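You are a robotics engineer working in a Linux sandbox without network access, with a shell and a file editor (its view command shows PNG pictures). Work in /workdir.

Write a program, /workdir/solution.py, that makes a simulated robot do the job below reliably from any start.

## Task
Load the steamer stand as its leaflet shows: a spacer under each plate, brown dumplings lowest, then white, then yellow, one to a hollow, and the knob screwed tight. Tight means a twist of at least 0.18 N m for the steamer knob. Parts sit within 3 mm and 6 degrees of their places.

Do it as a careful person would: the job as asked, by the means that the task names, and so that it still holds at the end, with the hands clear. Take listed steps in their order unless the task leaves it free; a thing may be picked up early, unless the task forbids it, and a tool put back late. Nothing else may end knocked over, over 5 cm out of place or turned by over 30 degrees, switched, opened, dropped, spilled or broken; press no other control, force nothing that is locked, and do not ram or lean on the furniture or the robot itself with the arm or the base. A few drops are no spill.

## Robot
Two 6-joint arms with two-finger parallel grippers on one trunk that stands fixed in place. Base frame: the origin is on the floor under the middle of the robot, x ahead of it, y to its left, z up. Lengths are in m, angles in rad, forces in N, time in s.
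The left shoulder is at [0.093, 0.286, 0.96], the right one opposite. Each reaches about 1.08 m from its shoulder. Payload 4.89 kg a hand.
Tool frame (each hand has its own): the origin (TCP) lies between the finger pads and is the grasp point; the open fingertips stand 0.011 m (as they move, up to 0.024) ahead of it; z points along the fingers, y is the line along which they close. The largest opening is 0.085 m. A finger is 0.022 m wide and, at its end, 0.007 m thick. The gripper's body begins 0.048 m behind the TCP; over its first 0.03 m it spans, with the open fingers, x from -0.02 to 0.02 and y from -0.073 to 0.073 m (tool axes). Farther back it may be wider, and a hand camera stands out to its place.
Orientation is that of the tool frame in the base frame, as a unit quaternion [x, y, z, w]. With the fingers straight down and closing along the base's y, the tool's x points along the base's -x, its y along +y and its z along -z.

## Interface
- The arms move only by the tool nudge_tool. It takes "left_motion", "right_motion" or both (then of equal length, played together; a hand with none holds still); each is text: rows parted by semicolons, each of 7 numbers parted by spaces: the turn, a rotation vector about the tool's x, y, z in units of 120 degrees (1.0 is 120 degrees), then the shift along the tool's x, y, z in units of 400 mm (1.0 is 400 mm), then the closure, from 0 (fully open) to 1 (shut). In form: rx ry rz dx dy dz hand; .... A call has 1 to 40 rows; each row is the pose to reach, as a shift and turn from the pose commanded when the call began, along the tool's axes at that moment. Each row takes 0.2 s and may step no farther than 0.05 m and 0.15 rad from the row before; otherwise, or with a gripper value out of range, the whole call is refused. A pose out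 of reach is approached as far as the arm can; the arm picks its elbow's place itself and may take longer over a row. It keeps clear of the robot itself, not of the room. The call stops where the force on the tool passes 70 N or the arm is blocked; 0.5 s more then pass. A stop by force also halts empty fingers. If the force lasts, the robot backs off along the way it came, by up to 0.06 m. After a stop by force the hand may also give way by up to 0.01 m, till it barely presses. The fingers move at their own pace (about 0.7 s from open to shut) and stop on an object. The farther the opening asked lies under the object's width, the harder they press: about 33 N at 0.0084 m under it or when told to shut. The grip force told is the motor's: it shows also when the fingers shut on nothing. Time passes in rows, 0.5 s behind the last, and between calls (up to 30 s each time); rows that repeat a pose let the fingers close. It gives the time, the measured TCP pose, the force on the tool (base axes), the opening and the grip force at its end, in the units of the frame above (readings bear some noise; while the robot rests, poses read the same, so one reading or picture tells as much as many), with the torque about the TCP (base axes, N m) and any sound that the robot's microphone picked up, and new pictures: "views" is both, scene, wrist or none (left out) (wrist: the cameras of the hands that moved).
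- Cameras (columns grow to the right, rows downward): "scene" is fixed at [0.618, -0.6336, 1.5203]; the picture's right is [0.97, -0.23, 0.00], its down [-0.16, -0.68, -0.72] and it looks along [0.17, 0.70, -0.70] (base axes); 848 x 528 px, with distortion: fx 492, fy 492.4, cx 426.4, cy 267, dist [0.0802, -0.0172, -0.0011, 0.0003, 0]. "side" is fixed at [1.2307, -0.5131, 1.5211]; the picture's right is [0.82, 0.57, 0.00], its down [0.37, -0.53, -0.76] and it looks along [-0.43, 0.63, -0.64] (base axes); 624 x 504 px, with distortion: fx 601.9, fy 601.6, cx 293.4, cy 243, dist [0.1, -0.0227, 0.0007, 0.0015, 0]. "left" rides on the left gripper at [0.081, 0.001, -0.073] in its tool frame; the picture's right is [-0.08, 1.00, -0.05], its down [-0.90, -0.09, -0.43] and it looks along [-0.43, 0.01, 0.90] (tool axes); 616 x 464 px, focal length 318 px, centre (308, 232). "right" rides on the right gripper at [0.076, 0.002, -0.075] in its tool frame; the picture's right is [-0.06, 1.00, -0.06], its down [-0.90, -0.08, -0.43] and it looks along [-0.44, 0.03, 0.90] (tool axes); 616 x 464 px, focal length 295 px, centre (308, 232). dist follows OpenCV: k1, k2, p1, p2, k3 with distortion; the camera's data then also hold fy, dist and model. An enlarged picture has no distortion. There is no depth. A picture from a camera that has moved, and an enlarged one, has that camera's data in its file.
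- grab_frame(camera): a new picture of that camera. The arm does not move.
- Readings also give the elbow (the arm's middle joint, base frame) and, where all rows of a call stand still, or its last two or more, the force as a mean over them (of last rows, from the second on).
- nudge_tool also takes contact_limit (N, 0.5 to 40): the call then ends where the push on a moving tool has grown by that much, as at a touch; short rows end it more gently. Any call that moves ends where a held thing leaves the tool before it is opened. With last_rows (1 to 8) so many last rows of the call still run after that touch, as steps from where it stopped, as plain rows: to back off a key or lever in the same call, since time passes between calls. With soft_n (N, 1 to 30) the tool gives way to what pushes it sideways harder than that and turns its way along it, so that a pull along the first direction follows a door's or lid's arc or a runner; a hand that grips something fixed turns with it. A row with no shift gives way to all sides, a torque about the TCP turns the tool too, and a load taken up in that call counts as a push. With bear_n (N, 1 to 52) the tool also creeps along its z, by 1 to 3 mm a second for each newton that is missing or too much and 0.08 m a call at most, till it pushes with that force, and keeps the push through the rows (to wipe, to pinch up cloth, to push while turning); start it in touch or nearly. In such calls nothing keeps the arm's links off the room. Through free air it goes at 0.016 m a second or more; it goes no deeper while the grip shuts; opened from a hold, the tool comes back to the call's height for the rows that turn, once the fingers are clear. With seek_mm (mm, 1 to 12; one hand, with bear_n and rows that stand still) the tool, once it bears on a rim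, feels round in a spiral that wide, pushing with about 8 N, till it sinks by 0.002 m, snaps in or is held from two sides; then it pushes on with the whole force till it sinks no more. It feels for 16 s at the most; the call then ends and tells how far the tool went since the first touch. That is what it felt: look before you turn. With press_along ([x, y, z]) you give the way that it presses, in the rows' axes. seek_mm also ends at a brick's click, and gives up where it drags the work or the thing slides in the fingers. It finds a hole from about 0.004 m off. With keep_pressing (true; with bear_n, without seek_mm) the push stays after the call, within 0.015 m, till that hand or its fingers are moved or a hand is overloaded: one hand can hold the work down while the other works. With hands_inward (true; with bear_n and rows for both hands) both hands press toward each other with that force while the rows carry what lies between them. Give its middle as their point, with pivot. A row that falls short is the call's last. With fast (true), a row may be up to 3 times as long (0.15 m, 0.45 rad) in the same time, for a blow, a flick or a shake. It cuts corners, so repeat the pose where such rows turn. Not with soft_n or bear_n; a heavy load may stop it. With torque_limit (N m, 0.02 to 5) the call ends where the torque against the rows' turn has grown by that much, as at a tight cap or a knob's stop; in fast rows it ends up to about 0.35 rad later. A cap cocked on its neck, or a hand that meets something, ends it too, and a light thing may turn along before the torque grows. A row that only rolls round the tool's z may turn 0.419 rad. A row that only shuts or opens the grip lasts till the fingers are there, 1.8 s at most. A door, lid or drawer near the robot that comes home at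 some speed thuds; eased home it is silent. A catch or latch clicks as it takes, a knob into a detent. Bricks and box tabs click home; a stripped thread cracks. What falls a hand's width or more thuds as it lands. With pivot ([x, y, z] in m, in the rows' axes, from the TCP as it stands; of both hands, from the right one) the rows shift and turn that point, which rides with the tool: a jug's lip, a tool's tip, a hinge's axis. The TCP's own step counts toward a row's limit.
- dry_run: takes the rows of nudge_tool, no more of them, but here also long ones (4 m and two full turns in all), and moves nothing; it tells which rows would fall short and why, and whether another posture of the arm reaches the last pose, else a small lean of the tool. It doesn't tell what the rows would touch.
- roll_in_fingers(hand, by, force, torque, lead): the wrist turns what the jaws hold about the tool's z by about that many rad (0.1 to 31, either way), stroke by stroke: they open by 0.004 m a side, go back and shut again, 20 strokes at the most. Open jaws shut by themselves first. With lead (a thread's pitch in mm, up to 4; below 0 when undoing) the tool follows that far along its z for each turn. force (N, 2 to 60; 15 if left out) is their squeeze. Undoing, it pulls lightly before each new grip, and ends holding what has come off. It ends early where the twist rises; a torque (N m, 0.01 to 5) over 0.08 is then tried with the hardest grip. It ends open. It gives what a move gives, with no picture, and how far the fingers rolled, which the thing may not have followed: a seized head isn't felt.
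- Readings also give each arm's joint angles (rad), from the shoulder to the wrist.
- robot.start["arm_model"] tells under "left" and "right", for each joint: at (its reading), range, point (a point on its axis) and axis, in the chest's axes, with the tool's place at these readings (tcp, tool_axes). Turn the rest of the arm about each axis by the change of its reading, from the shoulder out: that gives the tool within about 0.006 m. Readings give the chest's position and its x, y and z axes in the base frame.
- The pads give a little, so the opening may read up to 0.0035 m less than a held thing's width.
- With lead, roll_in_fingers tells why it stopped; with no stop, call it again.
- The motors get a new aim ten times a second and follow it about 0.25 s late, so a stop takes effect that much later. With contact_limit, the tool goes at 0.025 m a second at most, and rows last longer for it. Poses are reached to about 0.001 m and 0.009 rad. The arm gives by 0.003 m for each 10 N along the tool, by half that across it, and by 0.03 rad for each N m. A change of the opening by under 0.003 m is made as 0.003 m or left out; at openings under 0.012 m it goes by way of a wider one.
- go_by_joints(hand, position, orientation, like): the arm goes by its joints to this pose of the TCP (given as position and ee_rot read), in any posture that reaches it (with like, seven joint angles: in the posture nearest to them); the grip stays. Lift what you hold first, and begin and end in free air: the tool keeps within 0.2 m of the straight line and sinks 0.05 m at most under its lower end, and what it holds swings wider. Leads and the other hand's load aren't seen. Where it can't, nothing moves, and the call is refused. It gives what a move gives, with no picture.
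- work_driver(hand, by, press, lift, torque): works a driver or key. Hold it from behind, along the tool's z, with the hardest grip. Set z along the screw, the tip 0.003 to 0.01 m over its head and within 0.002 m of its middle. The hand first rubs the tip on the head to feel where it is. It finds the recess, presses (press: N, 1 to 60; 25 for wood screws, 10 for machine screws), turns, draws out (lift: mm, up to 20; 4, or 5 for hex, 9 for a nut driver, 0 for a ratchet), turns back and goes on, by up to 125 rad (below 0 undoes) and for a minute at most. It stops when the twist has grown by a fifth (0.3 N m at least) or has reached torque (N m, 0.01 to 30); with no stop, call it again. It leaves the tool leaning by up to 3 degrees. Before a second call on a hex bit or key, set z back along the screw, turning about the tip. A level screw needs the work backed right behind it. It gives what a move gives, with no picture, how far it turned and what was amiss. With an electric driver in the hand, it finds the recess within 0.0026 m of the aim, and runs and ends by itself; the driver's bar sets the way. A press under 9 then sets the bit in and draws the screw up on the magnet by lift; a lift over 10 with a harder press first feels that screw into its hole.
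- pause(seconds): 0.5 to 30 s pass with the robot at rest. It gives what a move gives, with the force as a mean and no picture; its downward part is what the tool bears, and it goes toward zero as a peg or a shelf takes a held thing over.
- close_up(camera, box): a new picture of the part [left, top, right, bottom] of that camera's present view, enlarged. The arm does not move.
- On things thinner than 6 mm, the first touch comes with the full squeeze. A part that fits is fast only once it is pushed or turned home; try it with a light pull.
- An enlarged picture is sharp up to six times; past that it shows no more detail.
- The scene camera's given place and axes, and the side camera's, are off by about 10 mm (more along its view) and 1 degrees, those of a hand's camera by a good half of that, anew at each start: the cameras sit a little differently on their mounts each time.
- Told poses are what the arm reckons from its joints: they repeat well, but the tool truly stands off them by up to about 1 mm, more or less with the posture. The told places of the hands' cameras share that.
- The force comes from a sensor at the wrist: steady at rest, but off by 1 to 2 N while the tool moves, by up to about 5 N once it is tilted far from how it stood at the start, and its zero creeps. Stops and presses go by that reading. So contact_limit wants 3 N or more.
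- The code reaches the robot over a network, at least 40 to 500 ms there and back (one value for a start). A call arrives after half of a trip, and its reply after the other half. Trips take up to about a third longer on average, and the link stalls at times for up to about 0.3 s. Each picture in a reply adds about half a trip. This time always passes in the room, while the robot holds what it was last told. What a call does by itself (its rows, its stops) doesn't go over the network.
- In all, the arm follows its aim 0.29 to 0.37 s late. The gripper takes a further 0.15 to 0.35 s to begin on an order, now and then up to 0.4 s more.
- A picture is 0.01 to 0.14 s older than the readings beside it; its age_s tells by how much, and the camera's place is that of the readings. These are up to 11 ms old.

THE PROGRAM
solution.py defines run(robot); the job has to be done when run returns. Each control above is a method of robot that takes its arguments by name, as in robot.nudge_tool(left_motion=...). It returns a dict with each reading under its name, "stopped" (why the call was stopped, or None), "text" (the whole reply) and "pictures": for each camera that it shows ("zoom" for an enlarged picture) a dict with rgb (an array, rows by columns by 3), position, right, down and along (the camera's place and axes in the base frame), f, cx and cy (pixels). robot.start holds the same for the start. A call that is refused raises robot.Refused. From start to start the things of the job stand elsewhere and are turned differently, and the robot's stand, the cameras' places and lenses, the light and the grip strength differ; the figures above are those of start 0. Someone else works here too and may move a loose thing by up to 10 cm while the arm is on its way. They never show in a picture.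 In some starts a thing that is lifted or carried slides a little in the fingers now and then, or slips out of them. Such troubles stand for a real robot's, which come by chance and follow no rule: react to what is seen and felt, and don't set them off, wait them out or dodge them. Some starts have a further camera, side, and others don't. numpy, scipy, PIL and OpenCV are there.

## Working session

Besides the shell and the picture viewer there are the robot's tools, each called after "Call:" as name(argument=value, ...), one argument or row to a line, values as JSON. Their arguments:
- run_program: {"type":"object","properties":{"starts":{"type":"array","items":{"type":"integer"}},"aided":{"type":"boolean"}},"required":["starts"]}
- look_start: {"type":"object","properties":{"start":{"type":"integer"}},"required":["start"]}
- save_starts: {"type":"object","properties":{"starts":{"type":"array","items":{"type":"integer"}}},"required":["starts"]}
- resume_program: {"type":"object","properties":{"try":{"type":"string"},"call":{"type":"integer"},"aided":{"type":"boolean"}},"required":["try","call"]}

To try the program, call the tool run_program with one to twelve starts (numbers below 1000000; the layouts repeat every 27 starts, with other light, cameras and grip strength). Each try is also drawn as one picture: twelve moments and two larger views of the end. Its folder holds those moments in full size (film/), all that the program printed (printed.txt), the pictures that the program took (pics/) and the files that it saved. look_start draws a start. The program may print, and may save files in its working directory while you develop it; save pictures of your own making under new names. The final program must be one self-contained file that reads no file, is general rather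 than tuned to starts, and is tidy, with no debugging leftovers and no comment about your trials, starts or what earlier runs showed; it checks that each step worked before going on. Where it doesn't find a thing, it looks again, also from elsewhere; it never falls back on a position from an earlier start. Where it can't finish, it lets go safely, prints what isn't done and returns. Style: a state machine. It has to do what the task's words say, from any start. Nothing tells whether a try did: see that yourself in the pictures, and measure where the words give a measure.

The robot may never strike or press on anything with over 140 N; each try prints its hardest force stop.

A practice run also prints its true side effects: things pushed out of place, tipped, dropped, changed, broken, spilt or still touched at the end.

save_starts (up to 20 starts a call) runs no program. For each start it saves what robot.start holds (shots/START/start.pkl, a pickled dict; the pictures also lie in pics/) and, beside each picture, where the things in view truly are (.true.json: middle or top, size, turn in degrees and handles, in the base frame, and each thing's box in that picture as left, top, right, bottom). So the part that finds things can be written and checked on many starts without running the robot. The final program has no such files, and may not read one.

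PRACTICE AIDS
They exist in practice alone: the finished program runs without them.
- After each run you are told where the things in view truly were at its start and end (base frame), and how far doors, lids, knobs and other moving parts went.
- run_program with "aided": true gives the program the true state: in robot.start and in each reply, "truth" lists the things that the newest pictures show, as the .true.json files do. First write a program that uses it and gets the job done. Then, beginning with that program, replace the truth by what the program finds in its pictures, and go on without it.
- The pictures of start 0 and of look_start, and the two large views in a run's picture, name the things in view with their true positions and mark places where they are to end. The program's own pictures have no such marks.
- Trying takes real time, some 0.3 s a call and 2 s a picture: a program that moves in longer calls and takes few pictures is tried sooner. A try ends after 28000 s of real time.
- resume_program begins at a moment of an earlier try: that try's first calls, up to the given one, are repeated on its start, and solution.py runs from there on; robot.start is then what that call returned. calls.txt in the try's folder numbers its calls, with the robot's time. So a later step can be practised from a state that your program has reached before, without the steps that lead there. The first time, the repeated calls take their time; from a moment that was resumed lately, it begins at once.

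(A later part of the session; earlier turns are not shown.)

View /workdir/pics/a.png

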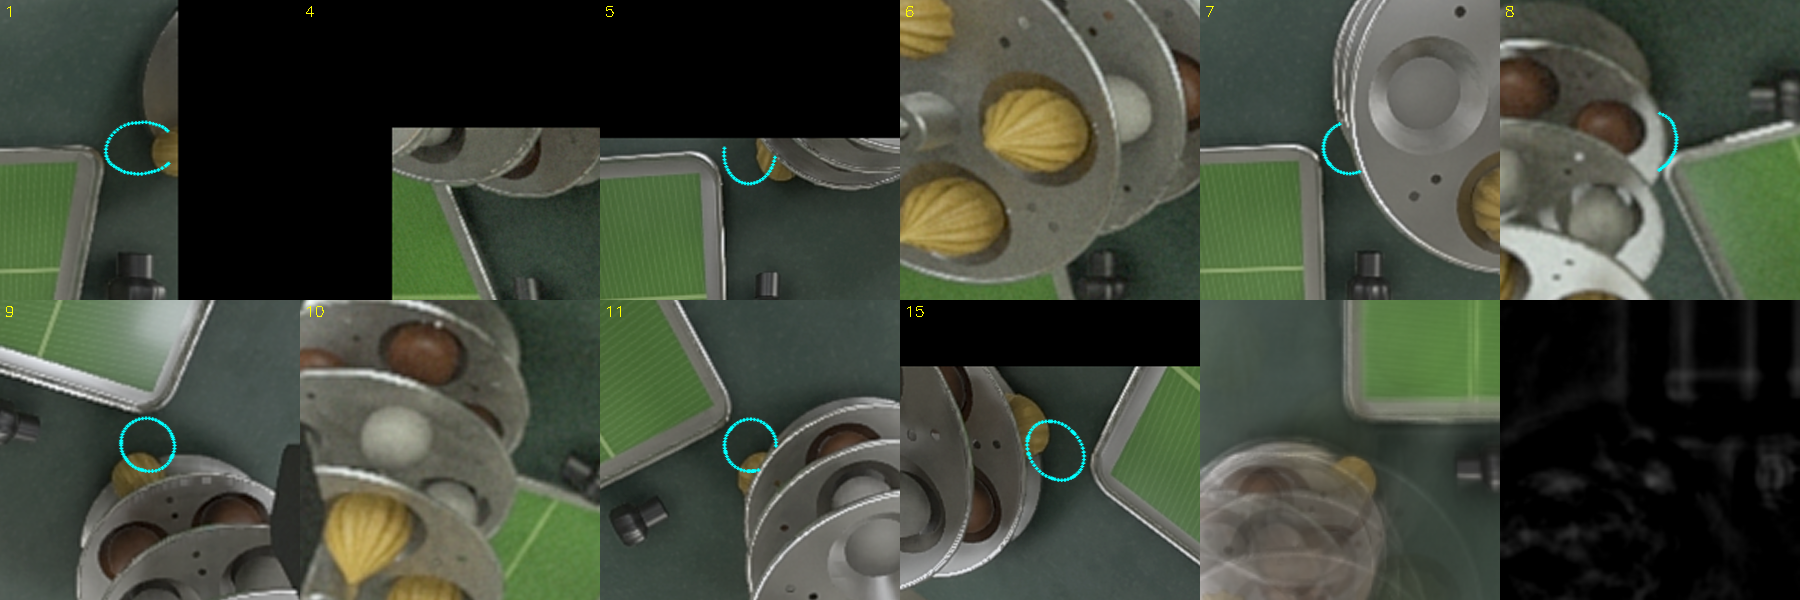

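```bash
cd /workdir/dev && wc -l src/*.py && cat build.sh && cat ed.py && cat src/10_arm.py
```

```text
  429 src/10_arm.py
  187 src/15_shapes.py
  150 src/20_cal.py
  210 src/30_fit.py
  341 src/40_over.py
  278 src/50_plan.py
  414 src/60_job.py
 2009 total
#!/bin/bash
cd /workdir/dev
if [ "$1" = final ]; then cat src/*.py > ../solution.py; else cat src/*.py hook.py hook2.py "$@" > ../solution.py; fi
python -m py_compile ../solution.py && wc -l ../solution.py
class Ed:
    def __init__(s,f): s.f='/workdir/dev/'+f; s.s=open(s.f).read()
    def __enter__(s): return s
    def __exit__(s,t,*a):
        if t is None: open(s.f,'w').write(s.s)
    def rep(s,a,b):
        assert a in s.s,('missing',a); s.s=s.s.replace(a,b)
    def span(s,a,b,new):
        i=s.s.index(a); j=s.s.index(b,i+1) if b else len(s.s); s.s=s.s[:i]+new+s.s[j:]
"""Loads the steamer stand: spacer, plate and four dumplings, three times over, then the knob.

Lengths are in metres and angles in radians unless a name says otherwise.
"""
import contextlib
import dataclasses
import enum
import functools
import itertools

import cv2
import numpy as np
from scipy import ndimage
from scipy.spatial.distance import cdist
from scipy.spatial.transform import Rotation

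MM = 0.001
DEG = np.pi / 180
UP = np.array([0.0, 0.0, 1.0])


class Setback(Exception):
    """A step did not work out, but may be tried again."""


# ---------------------------------------------------------------- geometry

def norm(v):
    return np.sqrt(np.einsum("...i,...i", v, v))


def unit(v):
    return v / np.maximum(norm(v), 1e-12)[..., None]


def cross(a, b):
    return a[..., [1, 2, 0]] * b[..., [2, 0, 1]] - a[..., [2, 0, 1]] * b[..., [1, 2, 0]]


def level(v):
    return v * (1, 1, 0)


def wrap(angle, period=2 * np.pi):
    return (angle + period / 2) % period - period / 2


def heading(angle):
    return np.stack([np.cos(angle), np.sin(angle), np.zeros_like(angle)], -1)


def bearing(v):
    return np.arctan2(v[..., 1], v[..., 0])


def turn(vector):
    return Rotation.from_rotvec(vector).as_matrix()


def angle_between(a, b):
    return np.arccos(np.clip(a @ b, -1, 1))


def swing(a, b):
    """The shortest rotation that takes direction a to direction b."""
    axis = cross(a, b)
    if norm(axis) < 1e-9:
        axis = cross(a, np.eye(3)[np.argmin(np.abs(a))])
    return turn(unit(axis) * angle_between(a, b))


def attitude(yaw, lean=0.0, roll=0.0):
    """Tool axes: the fingers point down and, by lean, toward yaw; the camera is behind them."""
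    (cy, cl, cr), (sy, sl, sr) = np.cos([yaw, lean, roll]), np.sin([yaw, lean, roll])
    return (np.array([[cy, -sy, 0], [sy, cy, 0], [0, 0, 1]])
            @ np.array([[cl, 0, -sl], [0, 1, 0], [sl, 0, cl]])
            @ np.array([[-1, 0, 0], [0, cr, sr], [0, sr, -cr]]))


def attitude_angles(axes):
    return np.array([bearing(-axes[:, 0]), np.arcsin(np.clip(-axes[2, 0], -1, 1)),
                     np.arctan2(axes[2, 1], -axes[2, 2])])


def apply_homography(matrix, points):
    mapped = points @ matrix[:, :2].T + matrix[:, 2]
    return mapped[..., :2] / mapped[..., 2:]


class Pose:
    """A place and three axes."""

    def __init__(self, at, axes=np.eye(3)):
        self.at, self.axes = np.array(at, float), np.array(axes, float)

    def __matmul__(self, other):
        return Pose(self.at + self.axes @ other.at, self.axes @ other.axes)

    def inverse(self):
        back = np.linalg.inv(self.axes)
        return Pose(-back @ self.at, back)

    def map(self, points):
        return points @ self.axes.T + self.at

    def shifted(self, by):
        return Pose(self.at + by, self.axes)

    def at_height(self, z):
        return self.shifted(UP * (z - self.at[2]))

    def turned(self, rotation, about):
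        return Pose(about + rotation @ (self.at - about), rotation @ self.axes)

    def righted(self):
        return self.turned(swing(self.axis, UP), self.at)

    @property
    def axis(self):
        return self.axes[:, 2]

    @property
    def tilt(self):
        return angle_between(self.axis, UP)


# ---------------------------------------------------------------- arms and cameras

FULL_GAP, JAW_STEP, LEAST_SQUEEZE_N = 0.0852, 3 * MM, 0.35
UPPER_ARM, FOREARM, WRIST_SIDE, WRIST_LINK, TOOL_LENGTH = 0.425, 0.392, 0.1339, 0.1, 0.242
PICTURE_SIZE = np.array([616, 464])


def fingertip(gap):
    """How far the fingertips stand ahead of the TCP at this opening."""
    return np.sqrt(0.0572 ** 2 - (gap / 2 - 0.0064) ** 2) - 0.0333


def finger_boxes(gap):
    """The fingers' pads, backs and links in the tool frame, each by two opposite corners."""
    tip, inner = fingertip(gap), gap / 2
    boxes = np.array([[(-0.011, inner, tip - 0.0375), (0.011, inner + 0.007, tip)],
                      [(-0.011, inner, tip - 0.0375), (0.011, inner + 0.012, tip - 0.008)],
                      [(-0.02, inner, -0.09), (0.02, 0.06 + 0.15 * gap, tip - 0.06)],
                      [(-0.02, inner, tip - 0.06), (0.02, inner + 0.032, tip - 0.0375)]])
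    return np.concatenate([boxes, boxes * (1, -1, 1)])


@functools.lru_cache
def hand_balls(gap):
    """The gripper and its camera as balls in the tool frame: rows of centre and radius."""
    boxes = [(box, 6 * MM, 0) if k % 4 < 2 else (box, 10 * MM, MM) for k, box in enumerate(finger_boxes(gap))]
    boxes += [(((-0.055, -0.018, -0.122), (-0.032, 0.018, -0.083)), 7 * MM, MM),
              (((0.066, -0.021, -0.112), (0.105, 0.021, -0.07)), 10 * MM, 5 * MM),
              (((0.03, -0.021, -0.125), (0.09, 0.021, -0.11)), 10 * MM, 3 * MM)]
    balls = [(0, 0, z, 0.0385 if z > -0.15 else 0.044) for z in np.arange(-0.24, -0.075, 0.01)]
    for (low, high), spacing, radius in boxes:
        balls += itertools.product(*(np.linspace(a, b, int(abs(b - a) / spacing) + 2) for a, b in zip(low, high)),
                                   [radius])
    return np.array(balls)


def log_colours(rgb):
    return np.log(rgb.astype(np.float32) + 12)


class Picture:
    """A hand camera's picture. Pixel centres lie at whole numbers."""

    def __init__(self, arm, data, cast=0.0):
        self.arm, self.rgb, self.cast = arm, np.ascontiguousarray(data["rgb"]), cast
        self.focal, self.centre = data["f"], np.array([data["cx"], data["cy"]]) - 0.5
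        left, _, right = np.linalg.svd(np.stack([data["right"], data["down"], data["along"]], 1))
        self.told = Pose(data["position"], left @ right)
        self.told_tool = arm.told_pose()
        self.joints = arm.joint_lines(self.told_tool)
        self.hands = [(hand, hand.told_pose(), hand.gap()) for hand in arm.body.arms]
        self.correct()

    def correct(self):
        """Places the camera by the arm's present calibration."""
        self.pose = self.arm.deviation(self.joints) @ self.told @ self.arm.mount_error

    def project(self, points):
        seen = (points - self.pose.at) @ self.pose.axes
        return self.focal * seen[..., :2] / np.maximum(seen[..., 2:], 1e-3) + self.centre

    def rays(self, pixels):
        flat = (np.asarray(pixels, float) - self.centre) / self.focal
        return flat @ self.pose.axes[:, :2].T + self.pose.axis

    def on_level(self, pixels, z):
        rays = self.rays(pixels)
        return self.pose.at + rays * (z - self.pose.at[2]) / np.minimum(rays[..., 2:], -1e-3)

    def pixels_per_metre(self, point):
        return self.focal / max((point - self.pose.at) @ self.pose.axis, 1e-3)

    def shows(self, points, margin=0):
        pixels = self.project(points)
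        return np.all((pixels > margin) & (pixels < np.array(self.rgb.shape[1::-1]) - 1 - margin), -1)

    def homography(self, z, pose=None):
        """From (x, y) on the level z to pixels."""
        pose = pose or self.pose
        lens = np.array([[self.focal, 0, self.centre[0]], [0, self.focal, self.centre[1]], [0, 0, 1]])
        return lens @ pose.axes.T @ np.column_stack([np.eye(3)[:, :2], UP * z - pose.at])


class Arm:
    """One arm with its gripper and camera. Poses given to it and by it are calibrated ones."""

    def __init__(self, body, name):
        self.body, self.name = body, name
        self.side = 1 if name == "left" else -1
        start = body.robot.start
        self.base = np.array(start["chest position"]) + start["arm_model"][name]["point"][0]
        self.joint_errors, self.mount_error = np.zeros(5), Pose(np.zeros(3))
        self.commanded, self.opening = self.told_pose(), self.gap()
        self.table_colour, self.close_up_cast, self.tones = np.zeros(3), np.zeros(3), {}
        self.lens = Picture(self, start["pictures"][name])
        self.mount = self.lens.told_tool.inverse() @ self.lens.told

    def reading(self, name):
        return self.body.readings[f"{self.name}_{name}"]

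    def gap(self):
        return self.reading("finger_gap")

    def squeeze(self):
        return self.reading("finger_force")

    def told_pose(self):
        return Pose(self.reading("position"), Rotation.from_quat(self.reading("ee_rot")).as_matrix())

    def calibrated(self, told):
        return self.deviation(self.joint_lines(told)) @ told

    def pose(self):
        return self.calibrated(self.told_pose())

    def aim(self):
        """The commanded pose; the arm rests within a millimetre of it."""
        return self.calibrated(self.commanded)

    def reckon(self, commanded):
        """Keeps track of the commanded pose, which the readings show only to within the arm's play."""
        miss = commanded.inverse() @ self.told_pose()
        twist = Rotation.from_matrix(miss.axes).as_rotvec()
        share = 0.2 if norm(miss.at) < 2.5 * MM and norm(twist) < 2 * DEG else 1
        self.commanded = commanded @ Pose(share * miss.at, turn(share * twist))

    def azimuth(self, pose):
        offset = pose.at - TOOL_LENGTH * pose.axis - self.base
        return bearing(offset) + self.side * np.arcsin(min(WRIST_SIDE / norm(offset[:2]), 1))

    def joint_lines(self, pose):
        """A point on each of the first five joints' axes, and those axes."""
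        outward = heading(self.azimuth(pose))
        across = np.array([-outward[1], outward[0], 0])
        link = unit(cross(pose.axis, across))
        flange = pose.at - TOOL_LENGTH * pose.axis
        wrist = flange - WRIST_LINK * link + self.side * WRIST_SIDE * across
        span = norm(wrist - self.base)
        rise = np.arctan2(wrist[2] - self.base[2], (wrist - self.base) @ outward) + np.arccos(
            min((span ** 2 + UPPER_ARM ** 2 - FOREARM ** 2) / (2 * span * UPPER_ARM), 1))
        elbow = self.base + UPPER_ARM * (np.cos(rise) * outward + np.sin(rise) * UP)
        return (np.array([self.base, self.base, elbow, wrist, flange]),
                np.array([UP, across, across, across, link]))

    def deviation(self, joint_lines):
        """What the joints' zero errors do to the hand in this posture."""
        points, axes = joint_lines
        return Pose(self.joint_errors @ cross(points, axes), turn(self.joint_errors @ axes))

    def reaches(self, pose, reserve=0.006):
        points, axes = self.joint_lines(pose)
        return (0.25 < norm(points[3] - self.base) < UPPER_ARM + FOREARM - reserve
                and angle_between(-pose.axes[:, 0], axes[4]) < 165 * DEG
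                and abs(pose.axis @ axes[1]) < 0.9)

    def within_reach(self, pose):
        """The pose, drawn toward the shoulder as far as the arm needs."""
        for _ in range(200):
            if norm(self.joint_lines(pose)[0][3] - self.base) < UPPER_ARM + FOREARM - 0.003:
                break
            pose = pose.shifted(0.004 * unit(level(self.base - pose.at)))
        return pose

    def balls(self, pose, gap):
        """The hand, the wrist and the forearm at this pose: rows of centre and radius."""
        hand = hand_balls(round(gap, 3))
        (_, _, elbow, wrist, flange), axes = self.joint_lines(pose)
        corners = elbow, wrist, flange - WRIST_LINK * axes[4], flange
        links = np.concatenate([np.linspace(a, b, 8) for a, b in zip(corners, corners[1:])])
        return np.r_[np.c_[pose.map(hand[:, :3]), hand[:, 3]], np.c_[links, np.full(len(links), 0.075)]]

    def coordinates(self, pose):
        """Place and attitude angles, with the yaw counted within the wrist's range."""
        angles, azimuth = attitude_angles(pose.axes), self.azimuth(pose)
        angles[0] = azimuth + wrap(angles[0] - azimuth)
        return np.r_[pose.at, angles]

    def path(self, waypoints, step, start=None):
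        poses, here = [], self.coordinates(start or self.aim())
        for waypoint in waypoints:
            change = self.coordinates(waypoint) - here
            count = int(np.ceil(max(norm(change[:3]) / step, norm(change[3:]) / 0.13, 1)))
            for i in range(1, count + 1):
                values = here + change * i / count
                poses.append(self.within_reach(Pose(values[:3], attitude(*values[3:]))))
            here = here + change
        return poses

    def commands(self, waypoints, step):
        """The path in the arm's own reckoning."""
        poses = [self.deviation(self.joint_lines(pose)).inverse() @ pose for pose in self.path(waypoints, step)]
        return poses or [self.commanded]

    def rows(self, poses):
        origin, closure = self.commanded.inverse(), np.clip(1 - self.opening / FULL_GAP, 0, 1)
        steps = [origin @ pose for pose in poses]
        return "; ".join(" ".join(f"{value:.6f}" for value in (
            *Rotation.from_matrix(step.axes).as_rotvec() / (120 * DEG), *step.at / 0.4, closure))
            for step in steps)

    def move(self, *waypoints, opening=None, **options):
        """Goes through the waypoints; returns why it stopped short, or None."""
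        if opening is not None:
            self.opening = opening
        return self.body.move({self: waypoints}, **options)

    def set_opening(self, opening):
        self.move(opening=opening)

    def close_to(self, opening):
        """Sets the opening and waits while the jaws rebound; returns the gap at which they rest."""
        for _ in range(4):
            if not self.move(opening=opening) and self.gap() < opening + JAW_STEP:
                break
        return self.gap()

    def mean_squeeze(self):
        readings = []
        for _ in range(4):
            self.move()
            readings.append(self.squeeze())
        return np.mean(readings)

    def pinch(self, width):
        """Closes gently to that width, and anew to a lesser one if no squeeze is felt.

        The jaws come to a rest, and then make the least step that they can.
        """
        wide = self.opening
        for width in width - np.arange(4) * MM:
            self.close_to(wide)
            rested = self.close_to(width + JAW_STEP)
            for share in (0.53, 0.6, 0.67, 0.77, 0.87, 1):
                if self.close_to(width + (1 - share) * JAW_STEP) < rested - 0.3 * JAW_STEP:
                    break
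            if self.mean_squeeze() > LEAST_SQUEEZE_N:
                break

    def seek_down(self):
        """Bears down lightly and feels for a way on."""
        self.move(settle=2, bear_n=8, seek_mm=3, press_along=(-self.commanded.axes[2]).tolist())
        self.reckon(self.told_pose())

    def roll(self, **options):
        """Turns what the jaws hold, and lets go; returns why it ended early, or an empty text."""
        stopped = self.body.call("roll_in_fingers", hand=self.name, **options)
        self.reckon(self.told_pose())
        self.opening = self.gap()
        return stopped or ""

    def picture(self):
        return Picture(self, self.body.robot.grab_frame(camera=self.name)["pictures"][self.name])

    def close_up(self, point, radius):
        """An enlarged picture of the ball of that radius about the point."""
        seen = (self.pose() @ self.mount).inverse().map(point)
        depth = max(seen[2], 0.02)
        half = max(self.lens.focal * radius * norm(seen) / depth ** 2, PICTURE_SIZE[1] / 12)
        half = half * PICTURE_SIZE / PICTURE_SIZE[1]
        if half[1] > 0.45 * PICTURE_SIZE[1]:
            return self.picture()
        middle = np.clip(self.lens.focal * seen[:2] / depth + self.lens.centre, half, PICTURE_SIZE - half)
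        return self.enlarged([int(round(value)) for value in (*middle - half, *middle + half)])

    def enlarged(self, box):
        reply = self.body.robot.close_up(camera=self.name, box=box)
        return Picture(self, reply["pictures"]["zoom"], self.close_up_cast)

    def learn_close_up_cast(self):
        """Sees how the colours of enlarged pictures differ from those of plain ones."""
        left, top, right, bottom = box = [int(value) for value in (*PICTURE_SIZE // 8, *PICTURE_SIZE * 7 // 8)]
        plain = self.picture().rgb[top:bottom, left:right]
        enlarged = cv2.resize(self.enlarged(box).rgb, plain.shape[1::-1], interpolation=cv2.INTER_AREA)
        self.close_up_cast = np.mean(log_colours(enlarged) - log_colours(plain), (0, 1))


class Body:
    """The link to the robot, with its newest readings."""

    def __init__(self, robot):
        self.robot, self.readings, self.arms = robot, robot.start, ()
        self.left, self.right = self.arms = Arm(self, "left"), Arm(self, "right")

    def other(self, arm):
        return self.right if arm is self.left else self.left

    def call(self, control, **arguments):
        self.readings = getattr(self.robot, control)(**arguments)
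        return self.readings["stopped"]

    def move(self, waypoints, step=0.04, settle=0, **options):
        """Moves one arm or both; returns why they stopped short, or None."""
        paths = {arm: arm.commands(points, step) for arm, points in waypoints.items()}
        length = max(map(len, paths.values())) + settle
        for first in range(0, length, 40):
            parts = {arm: (path + path[-1:] * length)[first:min(first + 40, length)] for arm, path in paths.items()}
            stopped = self.call("nudge_tool", **options,
                                **{f"{arm.name}_motion": arm.rows(part) for arm, part in parts.items()})
            for arm, part in parts.items():
                arm.reckon(arm.told_pose() if stopped else part[-1])
            if stopped:
                return stopped
        return None
```

```bash
cd /workdir/dev && cat src/60_job.py | head -420
```

```text
# ---------------------------------------------------------------- the job

class State(enum.Enum):
    CALIBRATE = enum.auto()
    SURVEY = enum.auto()
    PLAN = enum.auto()
    EXAMINE = enum.auto()
    APPROACH = enum.auto()
    GRASP = enum.auto()
    CARRY = enum.auto()
    THREAD = enum.auto()
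    LOWER = enum.auto()
    SCREW = enum.auto()
    TIGHTEN = enum.auto()
    RELEASE = enum.auto()
    INSPECT = enum.auto()
    RECOVER = enum.auto()
    PUT_BACK = enum.auto()
    WITHDRAW = enum.auto()
    DONE = enum.auto()


# Views of the left hand, mirrored for the right one: x, y, height over the table, yaw and lean in degrees.
OVERVIEW = [(0.7, 0.5, 0.33, 0, -10), (0.87, 0.5, 0.32, 0, 0), (0.87, 0.16, 0.32, 0, 0), (0.7, 0.17, 0.33, 0, -10)]
SIDE_VIEWS = [(0.62, 0.45, 0.28, 30, 20), (0.88, 0.45, 0.34, 90, -10), (0.75, 0.33, 0.3, 140, 0),
              (0.8, 0.25, 0.28, -25, 36), (0.7, 0.2, 0.3, -65, 5), (0.88, 0.25, 0.34, -110, -10)]
SQUEEZES = {BROWN: 2.4 * MM, WHITE: 3 * MM, YELLOW: 2.3 * MM}
FEELERS = [np.zeros(3), *2 * MM * heading(np.array([0, 120, 240]) * DEG)]
THREAD_PITCH_MM = 1.25
SEATING_NM, TIGHT_NM, TWIST_LIMIT_NM = 0.08, 0.22, 0.29
MOST_SETBACKS_A_STEP, MOST_PLANS_A_STEP = 5, 50


class Job:
    """The state machine. Each state's method does its step, checks it and returns the next state."""

    def __init__(self, robot):
        self.body = Body(robot)
        self.bench = self.planner = self.errand = self.hold = self.target = None
        self.stand_spot, self.pictures, self.examined = np.zeros(3), [], {}
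        self.progress = self.setbacks = self.plans = 0

    def run(self):
        state = State.CALIBRATE
        while state is not State.DONE:
            try:
                state = getattr(self, state.name.lower())()
            except Exception as setback:
                print(f"{state.name.lower()}: {setback}")
                self.setbacks += 1
                state = (State.DONE if state is State.WITHDRAW else
                         State.WITHDRAW if self.setbacks > 2 * MOST_SETBACKS_A_STEP else State.RECOVER)
        undone = self.bench.still_to_load() if self.bench and self.bench.stack else LOADING_ORDER
        print(f"Not done: the knob is not tight; still to load: {', '.join(shape.name for shape in undone)}."
              if undone else "Done: the stand is loaded and the knob is tight.")

    # ------------------------------------------------------------ moving and looking

    def look_from(self, views, table):
        pictures = []
        for arm in self.body.arms:
            arm.opening = FULL_GAP
        for x, y, height, yaw, lean in views:
            self.body.move({arm: [Pose((x, arm.side * y, table + height), attitude(arm.side * yaw * DEG, lean * DEG))]
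                            for arm in self.body.arms}, settle=2)
            pictures += [arm.picture() for arm in self.body.arms]
        return pictures

    def travel(self, arm, goal):
        """Takes the hand to the goal by a clear route. A held thing is looked at when it seems to be gone."""
        carries = self.hold and arm is self.errand.arm
        for _ in range(4):
            route = (self.planner.route(arm, goal, self.errand.thing.at_pose(self.hold), [self.errand.thing])
                     if carries else self.planner.route(arm, goal))
            stopped = arm.move(*route, settle=1)
            if not (carries and stopped and "left the tool" in stopped):
                break
            self.measure_hold()
        if stopped or norm(arm.pose().at - arm.within_reach(goal).at) > 8 * MM:
            raise Setback(f"the {arm.name} arm did not arrive")

    def settle_at(self, arm, pose):
        """Takes the hand the last bit of the way."""
        miss = arm.pose().inverse() @ pose
        if (norm(miss.at) > 0.9 * MM or miss.tilt > 0.5 * DEG) and arm.move(pose, step=0.01, settle=1):
            raise Setback(f"the {arm.name} arm was stopped")

    def keep_watch(self, arm):
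        """Takes the arm out of the way, with its camera on the stand."""
        at = np.array([0.52, arm.side * 0.5, self.bench.table + 0.34])
        sight = self.bench.stand.middle - at
        pose = Pose(at, attitude(bearing(sight), angle_between(unit(sight), -UP) - 30 * DEG))
        if norm(arm.pose().at - at) > 0.02 or angle_between(arm.pose().axis, pose.axis) > 10 * DEG:
            self.travel(arm, pose)

    def both_views(self, point, radius):
        return [arm.close_up(point, radius) for arm in self.body.arms]

    def follow(self, seen):
        """Takes over where the errand's thing was seen, and moves the pick along; returns by how much."""
        errand = self.errand
        shift = seen.middle - errand.thing.middle
        errand.thing.pose, errand.pick = seen.pose, errand.pick.shifted(shift)
        return norm(shift)

    def feels_hold(self):
        """Whether the fingers feel the errand's thing. A light hold shows in some readings only."""
        arm = self.errand.arm
        for _ in range(4):
            if arm.squeeze() > LEAST_SQUEEZE_N:
                return arm.gap() > 4 * MM
            arm.move()
        return False

    def measure_hold(self):
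        """Sees how the thing sits in the fingers."""
        arm, thing, others = self.errand.arm, self.errand.thing, self.bench.things(without=[self.errand.thing])
        felt, tool = self.feels_hold(), arm.pose()
        thing.pose, pads = tool @ self.hold, np.roll(tool.axes, 1, 1)
        pictures = self.both_views(thing.middle, thing.extent + 12 * MM)
        firm = freedoms(0.8 * MM, 0.8 * MM, 0.3 * DEG, 0.5 * DEG, thing.shape.soft * 0.02, axes=pads)
        loose = np.r_[freedoms(7 * MM, 0.8 * MM, 0.3 * DEG, 8 * DEG, thing.shape.soft * 0.02, axes=pads),
                      freedoms(spin=(thing.shape is PLATE) * 14 * DEG, axes=thing.pose.axes)]
        fit, slid = (Fit([thing], pictures, rows, others) for rows in (firm, loose))
        shift = norm(slid.thing.middle - thing.middle)
        if fit.quality < min(0.75, slid.quality - 0.08) and shift < (16 if felt else 5) * MM:
            fit = slid
        if not felt and not (thing.shape.soft and fit.quality > 0.5):
            self.hold = None
            raise Setback(f"the {thing.shape.name} is not in the fingers")
        if fit.quality < SEEN:
            raise Setback(f"the {thing.shape.name} is not seen in the fingers")
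        if fit is slid or not thing.shape.soft:
            thing.pose, self.hold = fit.thing.pose, tool.inverse() @ fit.thing.pose

    def let_go(self):
        arm = self.errand.arm
        arm.set_opening(max(self.errand.thing.width, arm.gap()) + 2 * FINGER_PLAY if self.hold else arm.opening)
        self.hold = None
        arm.move(arm.aim().shifted(HOVER * UP), step=0.02, settle=1)

    def check_stand(self, newest=()):
        """Makes sure of where the stand is."""
        stand = self.bench.stand
        if not self.bench.follow_stand(self.both_views(stand.middle, stand.extent + 0.01), newest):
            self.bench.find_stand(Overview([arm.picture() for arm in self.body.arms], self.bench.table))

    # ------------------------------------------------------------ states

    def calibrate(self):
        """Calibrates the hand cameras on the table, and finds all things in the same pictures."""
        guess = self.body.left.base[2] - 0.2
        pictures = self.look_from([(0.68, y, 0.34, 0, -10) for y in (0.28, 0.48)], guess)
        table = np.mean([table_height_by_parallax(*pictures[k::2], guess) for k in (0, 1)])
        pictures += self.look_from(SIDE_VIEWS + OVERVIEW[:0:-1], table)
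        table, misfit = calibrate(self.body.arms, pictures, table)
        if misfit > MM:
            raise Setback("the pictures of the table do not agree")
        self.bench = Bench(table)
        self.planner = Planner(self.body, self.bench)
        overview = Overview(pictures, table)
        self.bench.find_stand(overview)
        dumplings = overview.rough_dumplings(self.bench.scale)
        for arm in self.body.arms:
            arm.table_colour = overview.table_colour(arm)
            arm.tones = overview.tones_seen(arm, dumplings)
            arm.learn_close_up_cast()
        self.bench.survey(overview)
        return State.PLAN

    def survey(self):
        """Finds everything anew. What has moved is to be examined."""
        bench = self.bench
        sure = [thing for thing in bench.loose if thing not in bench.doubtful and not thing.lies]
        overview = Overview(self.look_from(OVERVIEW + SIDE_VIEWS[::-1], bench.table), bench.table)
        bench.find_stand(overview)
        for arm in self.body.arms:
            self.keep_watch(arm)
        spot = bench.crown.pose.at + 0.04 * UP
        bench.recount(self.both_views(spot, 0.1) + overview.nearest_pictures(spot, []))
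        bench.survey(overview)
        bench.doubtful |= {thing for thing in bench.loose if not bench.is_on_rod(thing)
                           and all(norm(thing.middle - other.middle) > 3 * MM for other in sure)}
        return State.PLAN

    def plan(self):
        """Chooses the next errand."""
        bench = self.bench
        if len(bench.stack) > self.progress:
            self.progress, self.setbacks, self.plans = len(bench.stack), 0, 0
        self.plans += 1
        if not bench.still_to_load() or self.plans > MOST_PLANS_A_STEP:
            return State.WITHDRAW
        if bench.doubtful:
            return State.EXAMINE
        if len(bench.stack) == 1 and norm(bench.stand.middle - self.stand_spot) > 0.02:
            self.errand = self.planner.stand_errand()
            if self.errand:
                return State.APPROACH
            self.stand_spot = bench.stand.middle
        self.errand = self.planner.next_errand()
        return State.APPROACH

    def examine(self):
        """Looks closely at a doubtful thing from several sides, to see whether it is there and how it lies."""
        bench, thing, pictures = self.bench, self.bench.doubtful.pop(), []
        arm = min(self.body.arms, key=lambda arm: norm(thing.middle - arm.base))
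        self.keep_watch(self.body.other(arm))
        arm.opening = FULL_GAP
        for pose in self.planner.viewpoints(arm, thing):
            self.travel(arm, pose)
            pictures.append(arm.close_up(thing.middle, thing.extent + 0.02))
        bench.loose.remove(thing)
        if bench.is_on_stand(thing):
            bench.take_stock(pictures)
        quality, seen = bench.scrutinise(thing, pictures)
        if quality > CLEARLY_SEEN and bench.vacant(seen.middle):
            bench.loose.append(seen)
            self.examined[seen] = quality
        alike = [other for other in bench.loose if other.shape is thing.shape and other not in bench.doubtful]
        if len(alike) > bench.still_to_load().count(thing.shape):
            bench.loose.remove(min(alike, key=lambda other: self.examined.get(other, 1)))
        return State.PLAN

    def approach(self):
        """Takes the hand over the thing, and makes sure that it is still there."""
        arm, thing = self.errand.arm, self.errand.thing
        self.keep_watch(self.body.other(arm))
        self.travel(arm, self.errand.pick.shifted(HOVER * UP))
        arm.set_opening(thing.width + 2 * FINGER_PLAY)
        self.pictures = [arm.close_up(thing.middle, thing.extent + 0.013)]
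        quality, seen = self.bench.identify(thing, self.pictures, 8 * MM)
        if quality < SEEN:
            raise Setback(f"the {thing.shape.name} is not where it was")
        if quality < thing.shape.clear + 0.08 and not self.bench.is_on_rod(thing) and thing not in self.examined:
            self.bench.doubtful.add(thing)
            return State.PLAN
        return State.PLAN if self.follow(seen) > 3 * MM else State.GRASP

    def grasp(self):
        """Grips the thing and lifts it a little."""
        arm, thing = self.errand.arm, self.errand.thing
        arm.move(self.errand.pick, step=5 * MM, contact_limit=4)
        if norm(arm.pose().at - self.errand.pick.at) > 6 * MM:
            raise Setback(f"the hand met something on its way to the {thing.shape.name}")
        self.pictures.append(arm.close_up(thing.middle, thing.extent + 0.01))
        fit, newest = (Fit([thing], pictures, freedoms(slide=1.5 * MM), self.bench.things(without=[thing]))
                       for pictures in (self.pictures, self.pictures[1:]))
        if newest.quality < thing.shape.clear - 0.05:
            raise Setback(f"the {thing.shape.name} is not between the fingers")
        self.follow(fit.thing)
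        self.settle_at(arm, self.errand.pick)
        if thing.shape is KNOB and self.bench.is_on_rod(thing):
            return State.SCREW
        hold = arm.pose().inverse() @ thing.pose
        sides = thing.at_pose(hold).span(np.array([0, 1, 0]))
        self.hold = hold.shifted((0, -(sides.mean() if thing.lies else hold.at[1]), 0))
        if thing.shape.soft:
            arm.pinch(np.ptp(sides) * thing.width / (2 * thing.radius) - SQUEEZES[thing.shape])
        else:
            arm.move(opening=0, settle=1)
        for _ in range(3):
            if not arm.move(self.errand.pick.shifted(0.025 * UP), step=7 * MM, settle=1):
                break
        self.measure_hold()
        return State.CARRY

    def carry(self):
        """Brings the thing over its place, and sees again how it is held and where the stand is."""
        arm, thing = self.errand.arm, self.errand.thing
        for _ in range(4):
            _, self.target = self.planner.placing(self.errand, self.hold)
            if not self.target:
                break
            self.travel(arm, self.planner.set_down(self.errand, self.hold, self.target)[1])
            self.measure_hold()
            if self.errand.loads:
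                self.check_stand()
                self.errand.seats = self.bench.seats()
                self.target.at = min(self.errand.seats, key=lambda seat: norm(seat - self.target.at))
            above = self.planner.set_down(self.errand, self.hold, self.target)[1]
            if norm(above.at - arm.pose().at) < 4 * MM and angle_between(above.axis, arm.pose().axis) < 3 * DEG:
                self.settle_at(arm, above)
                return State.THREAD if self.errand.loads and not thing.shape.soft else State.LOWER
        raise Setback(f"the {thing.shape.name} cannot be brought over its place")

    def thread(self):
        """Gets the thing's hole on to the rod."""
        arm, thing = self.errand.arm, self.errand.thing
        _, above = self.planner.set_down(self.errand, self.hold, self.target)

        def is_on():
            return (arm.pose() @ self.hold).at[2] < self.bench.stand.top[2] - 5 * MM

        for feeler in FEELERS:
            arm.move(above.shifted(feeler), above.shifted(feeler - 0.02 * UP), step=2 * MM, contact_limit=6)
            if not is_on() and self.feels_hold():
                arm.seek_down()
            if not self.feels_hold():
                self.hold = None
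                raise Setback(f"the {thing.shape.name} left the fingers")
            if is_on():
                return State.SCREW if thing.shape is KNOB else State.LOWER
            arm.move(arm.aim().at_height(above.at[2]), step=5 * MM)
        raise Setback(f"the {thing.shape.name} does not go on the rod")

    def lower(self):
        """Lowers the thing to its place."""
        arm, thing = self.errand.arm, self.errand.thing
        goal, _ = self.planner.set_down(self.errand, self.hold, self.target)
        height, on_rod = goal.at[2], self.errand.loads and not thing.shape.soft
        for _ in range(3):
            if arm.pose().at[2] > height:
                arm.move(arm.aim().at_height(height) if on_rod else goal,
                         step=5 * MM, contact_limit=12 if on_rod else 4)
            if arm.pose().at[2] < height + 3 * MM:
                return State.RELEASE
            if on_rod:
                arm.seek_down()
            elif "left the tool" not in (self.body.readings["stopped"] or ""):
                break
        raise Setback(f"the {thing.shape.name} does not go down to its place")

    def screw(self):
        """Runs the knob down to its seat. Where it binds higher up, it is turned back and run down anew."""
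        arm, knob, self.hold = self.errand.arm, self.errand.thing, None
        for _ in range(3):
            if not any(arm.roll(by=31, lead=THREAD_PITCH_MM, torque=SEATING_NM) for _ in range(5)):
                break
            seen = self.bench.knob_on_rod(self.both_views(self.bench.stand.top, knob.extent + 0.02))
            if not seen:
                break
            if seen.pose.at[2] < self.bench.seats()[0][2] + SEAT_TOLERANCE:
                return State.TIGHTEN
            arm.roll(by=-3, lead=-THREAD_PITCH_MM)
        raise Setback("the knob does not run down to its seat")

    def tighten(self):
        """Twists the knob till it has twice borne the torque, pushing down so that the stand does not turn along."""
        arm, borne = self.errand.arm, 0
        start, opening = Pose(arm.pose().at, attitude(arm.azimuth(arm.pose()))), arm.opening
        for push in np.array([4, 4, 5, 6, 7, 8]) * MM:
            arm.move(start, settle=1)
            zero, pushing = arm.reading("ft_torque")[2], start.shifted(-push * UP)
            arm.move(opening=0, settle=1)
            twist = [pushing.turned(turn(-angle * UP), pushing.at) for angle in np.arange(0, 1, 0.04)]
            stopped = arm.move(pushing, *twist, torque_limit=TWIST_LIMIT_NM)
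            borne += "torque grew" in (stopped or "") or arm.reading("ft_torque")[2] - zero > TIGHT_NM
            arm.set_opening(opening)
            if borne == 2:
                self.target = Pose(self.bench.seats()[0])
                return State.RELEASE
        raise Setback("the knob does not come tight")

    def release(self):
        """Lets go and takes the hand clear."""
        self.let_go()
        self.errand.thing.pose = self.target
        return State.INSPECT

    def inspect(self):
        """Sees that the thing is where it was put."""
        bench, thing, count = self.bench, self.errand.thing, len(self.bench.stack)
        if thing is bench.stand:
            self.check_stand()
        elif self.errand.loads:
            bench.loose.remove(thing)
            if not thing.shape.soft:
                self.check_stand([thing])
            pictures = self.both_views(thing.middle, thing.extent + 0.02)
            knob = bench.knob_on_rod(pictures)
            if knob:
                bench.stack.append(knob)
            bench.take_stock(pictures, [thing])
            if len(bench.stack) == count:
                raise Setback(f"the {thing.shape.name} is not seen in its place")
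        elif thing in self.examined:
            bench.doubtful.add(thing)
        return State.PLAN

    def recover(self):
        """Frees the hand after a setback, so that the table can be looked over again."""
        if self.hold:
            return State.PUT_BACK
        if self.errand:
            errand, self.errand = self.errand, None
            errand.arm.set_opening(max(errand.thing.width + 2 * FINGER_PLAY, errand.arm.gap()))
            self.keep_watch(errand.arm)
        if self.setbacks > MOST_SETBACKS_A_STEP:
            return State.WITHDRAW
        return State.SURVEY if self.bench and self.bench.stack else State.CALIBRATE

    def put_back(self):
        """Sets the held thing down where it was taken."""
        arm, pick = self.errand.arm, self.errand.pick
        with contextlib.suppress(Setback):
            self.travel(arm, pick.shifted(HOVER / 2 * UP))
        if self.hold:
            arm.move(arm.aim().at_height(pick.at[2]), step=5 * MM, contact_limit=4)
        self.let_go()
        return State.RECOVER

    def withdraw(self):
        """Takes both hands clear of the work."""
        if self.bench and self.bench.stack:
            for arm in self.body.arms:
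                self.keep_watch(arm)
        return State.DONE


def run(robot):
    Job(robot).run()
```

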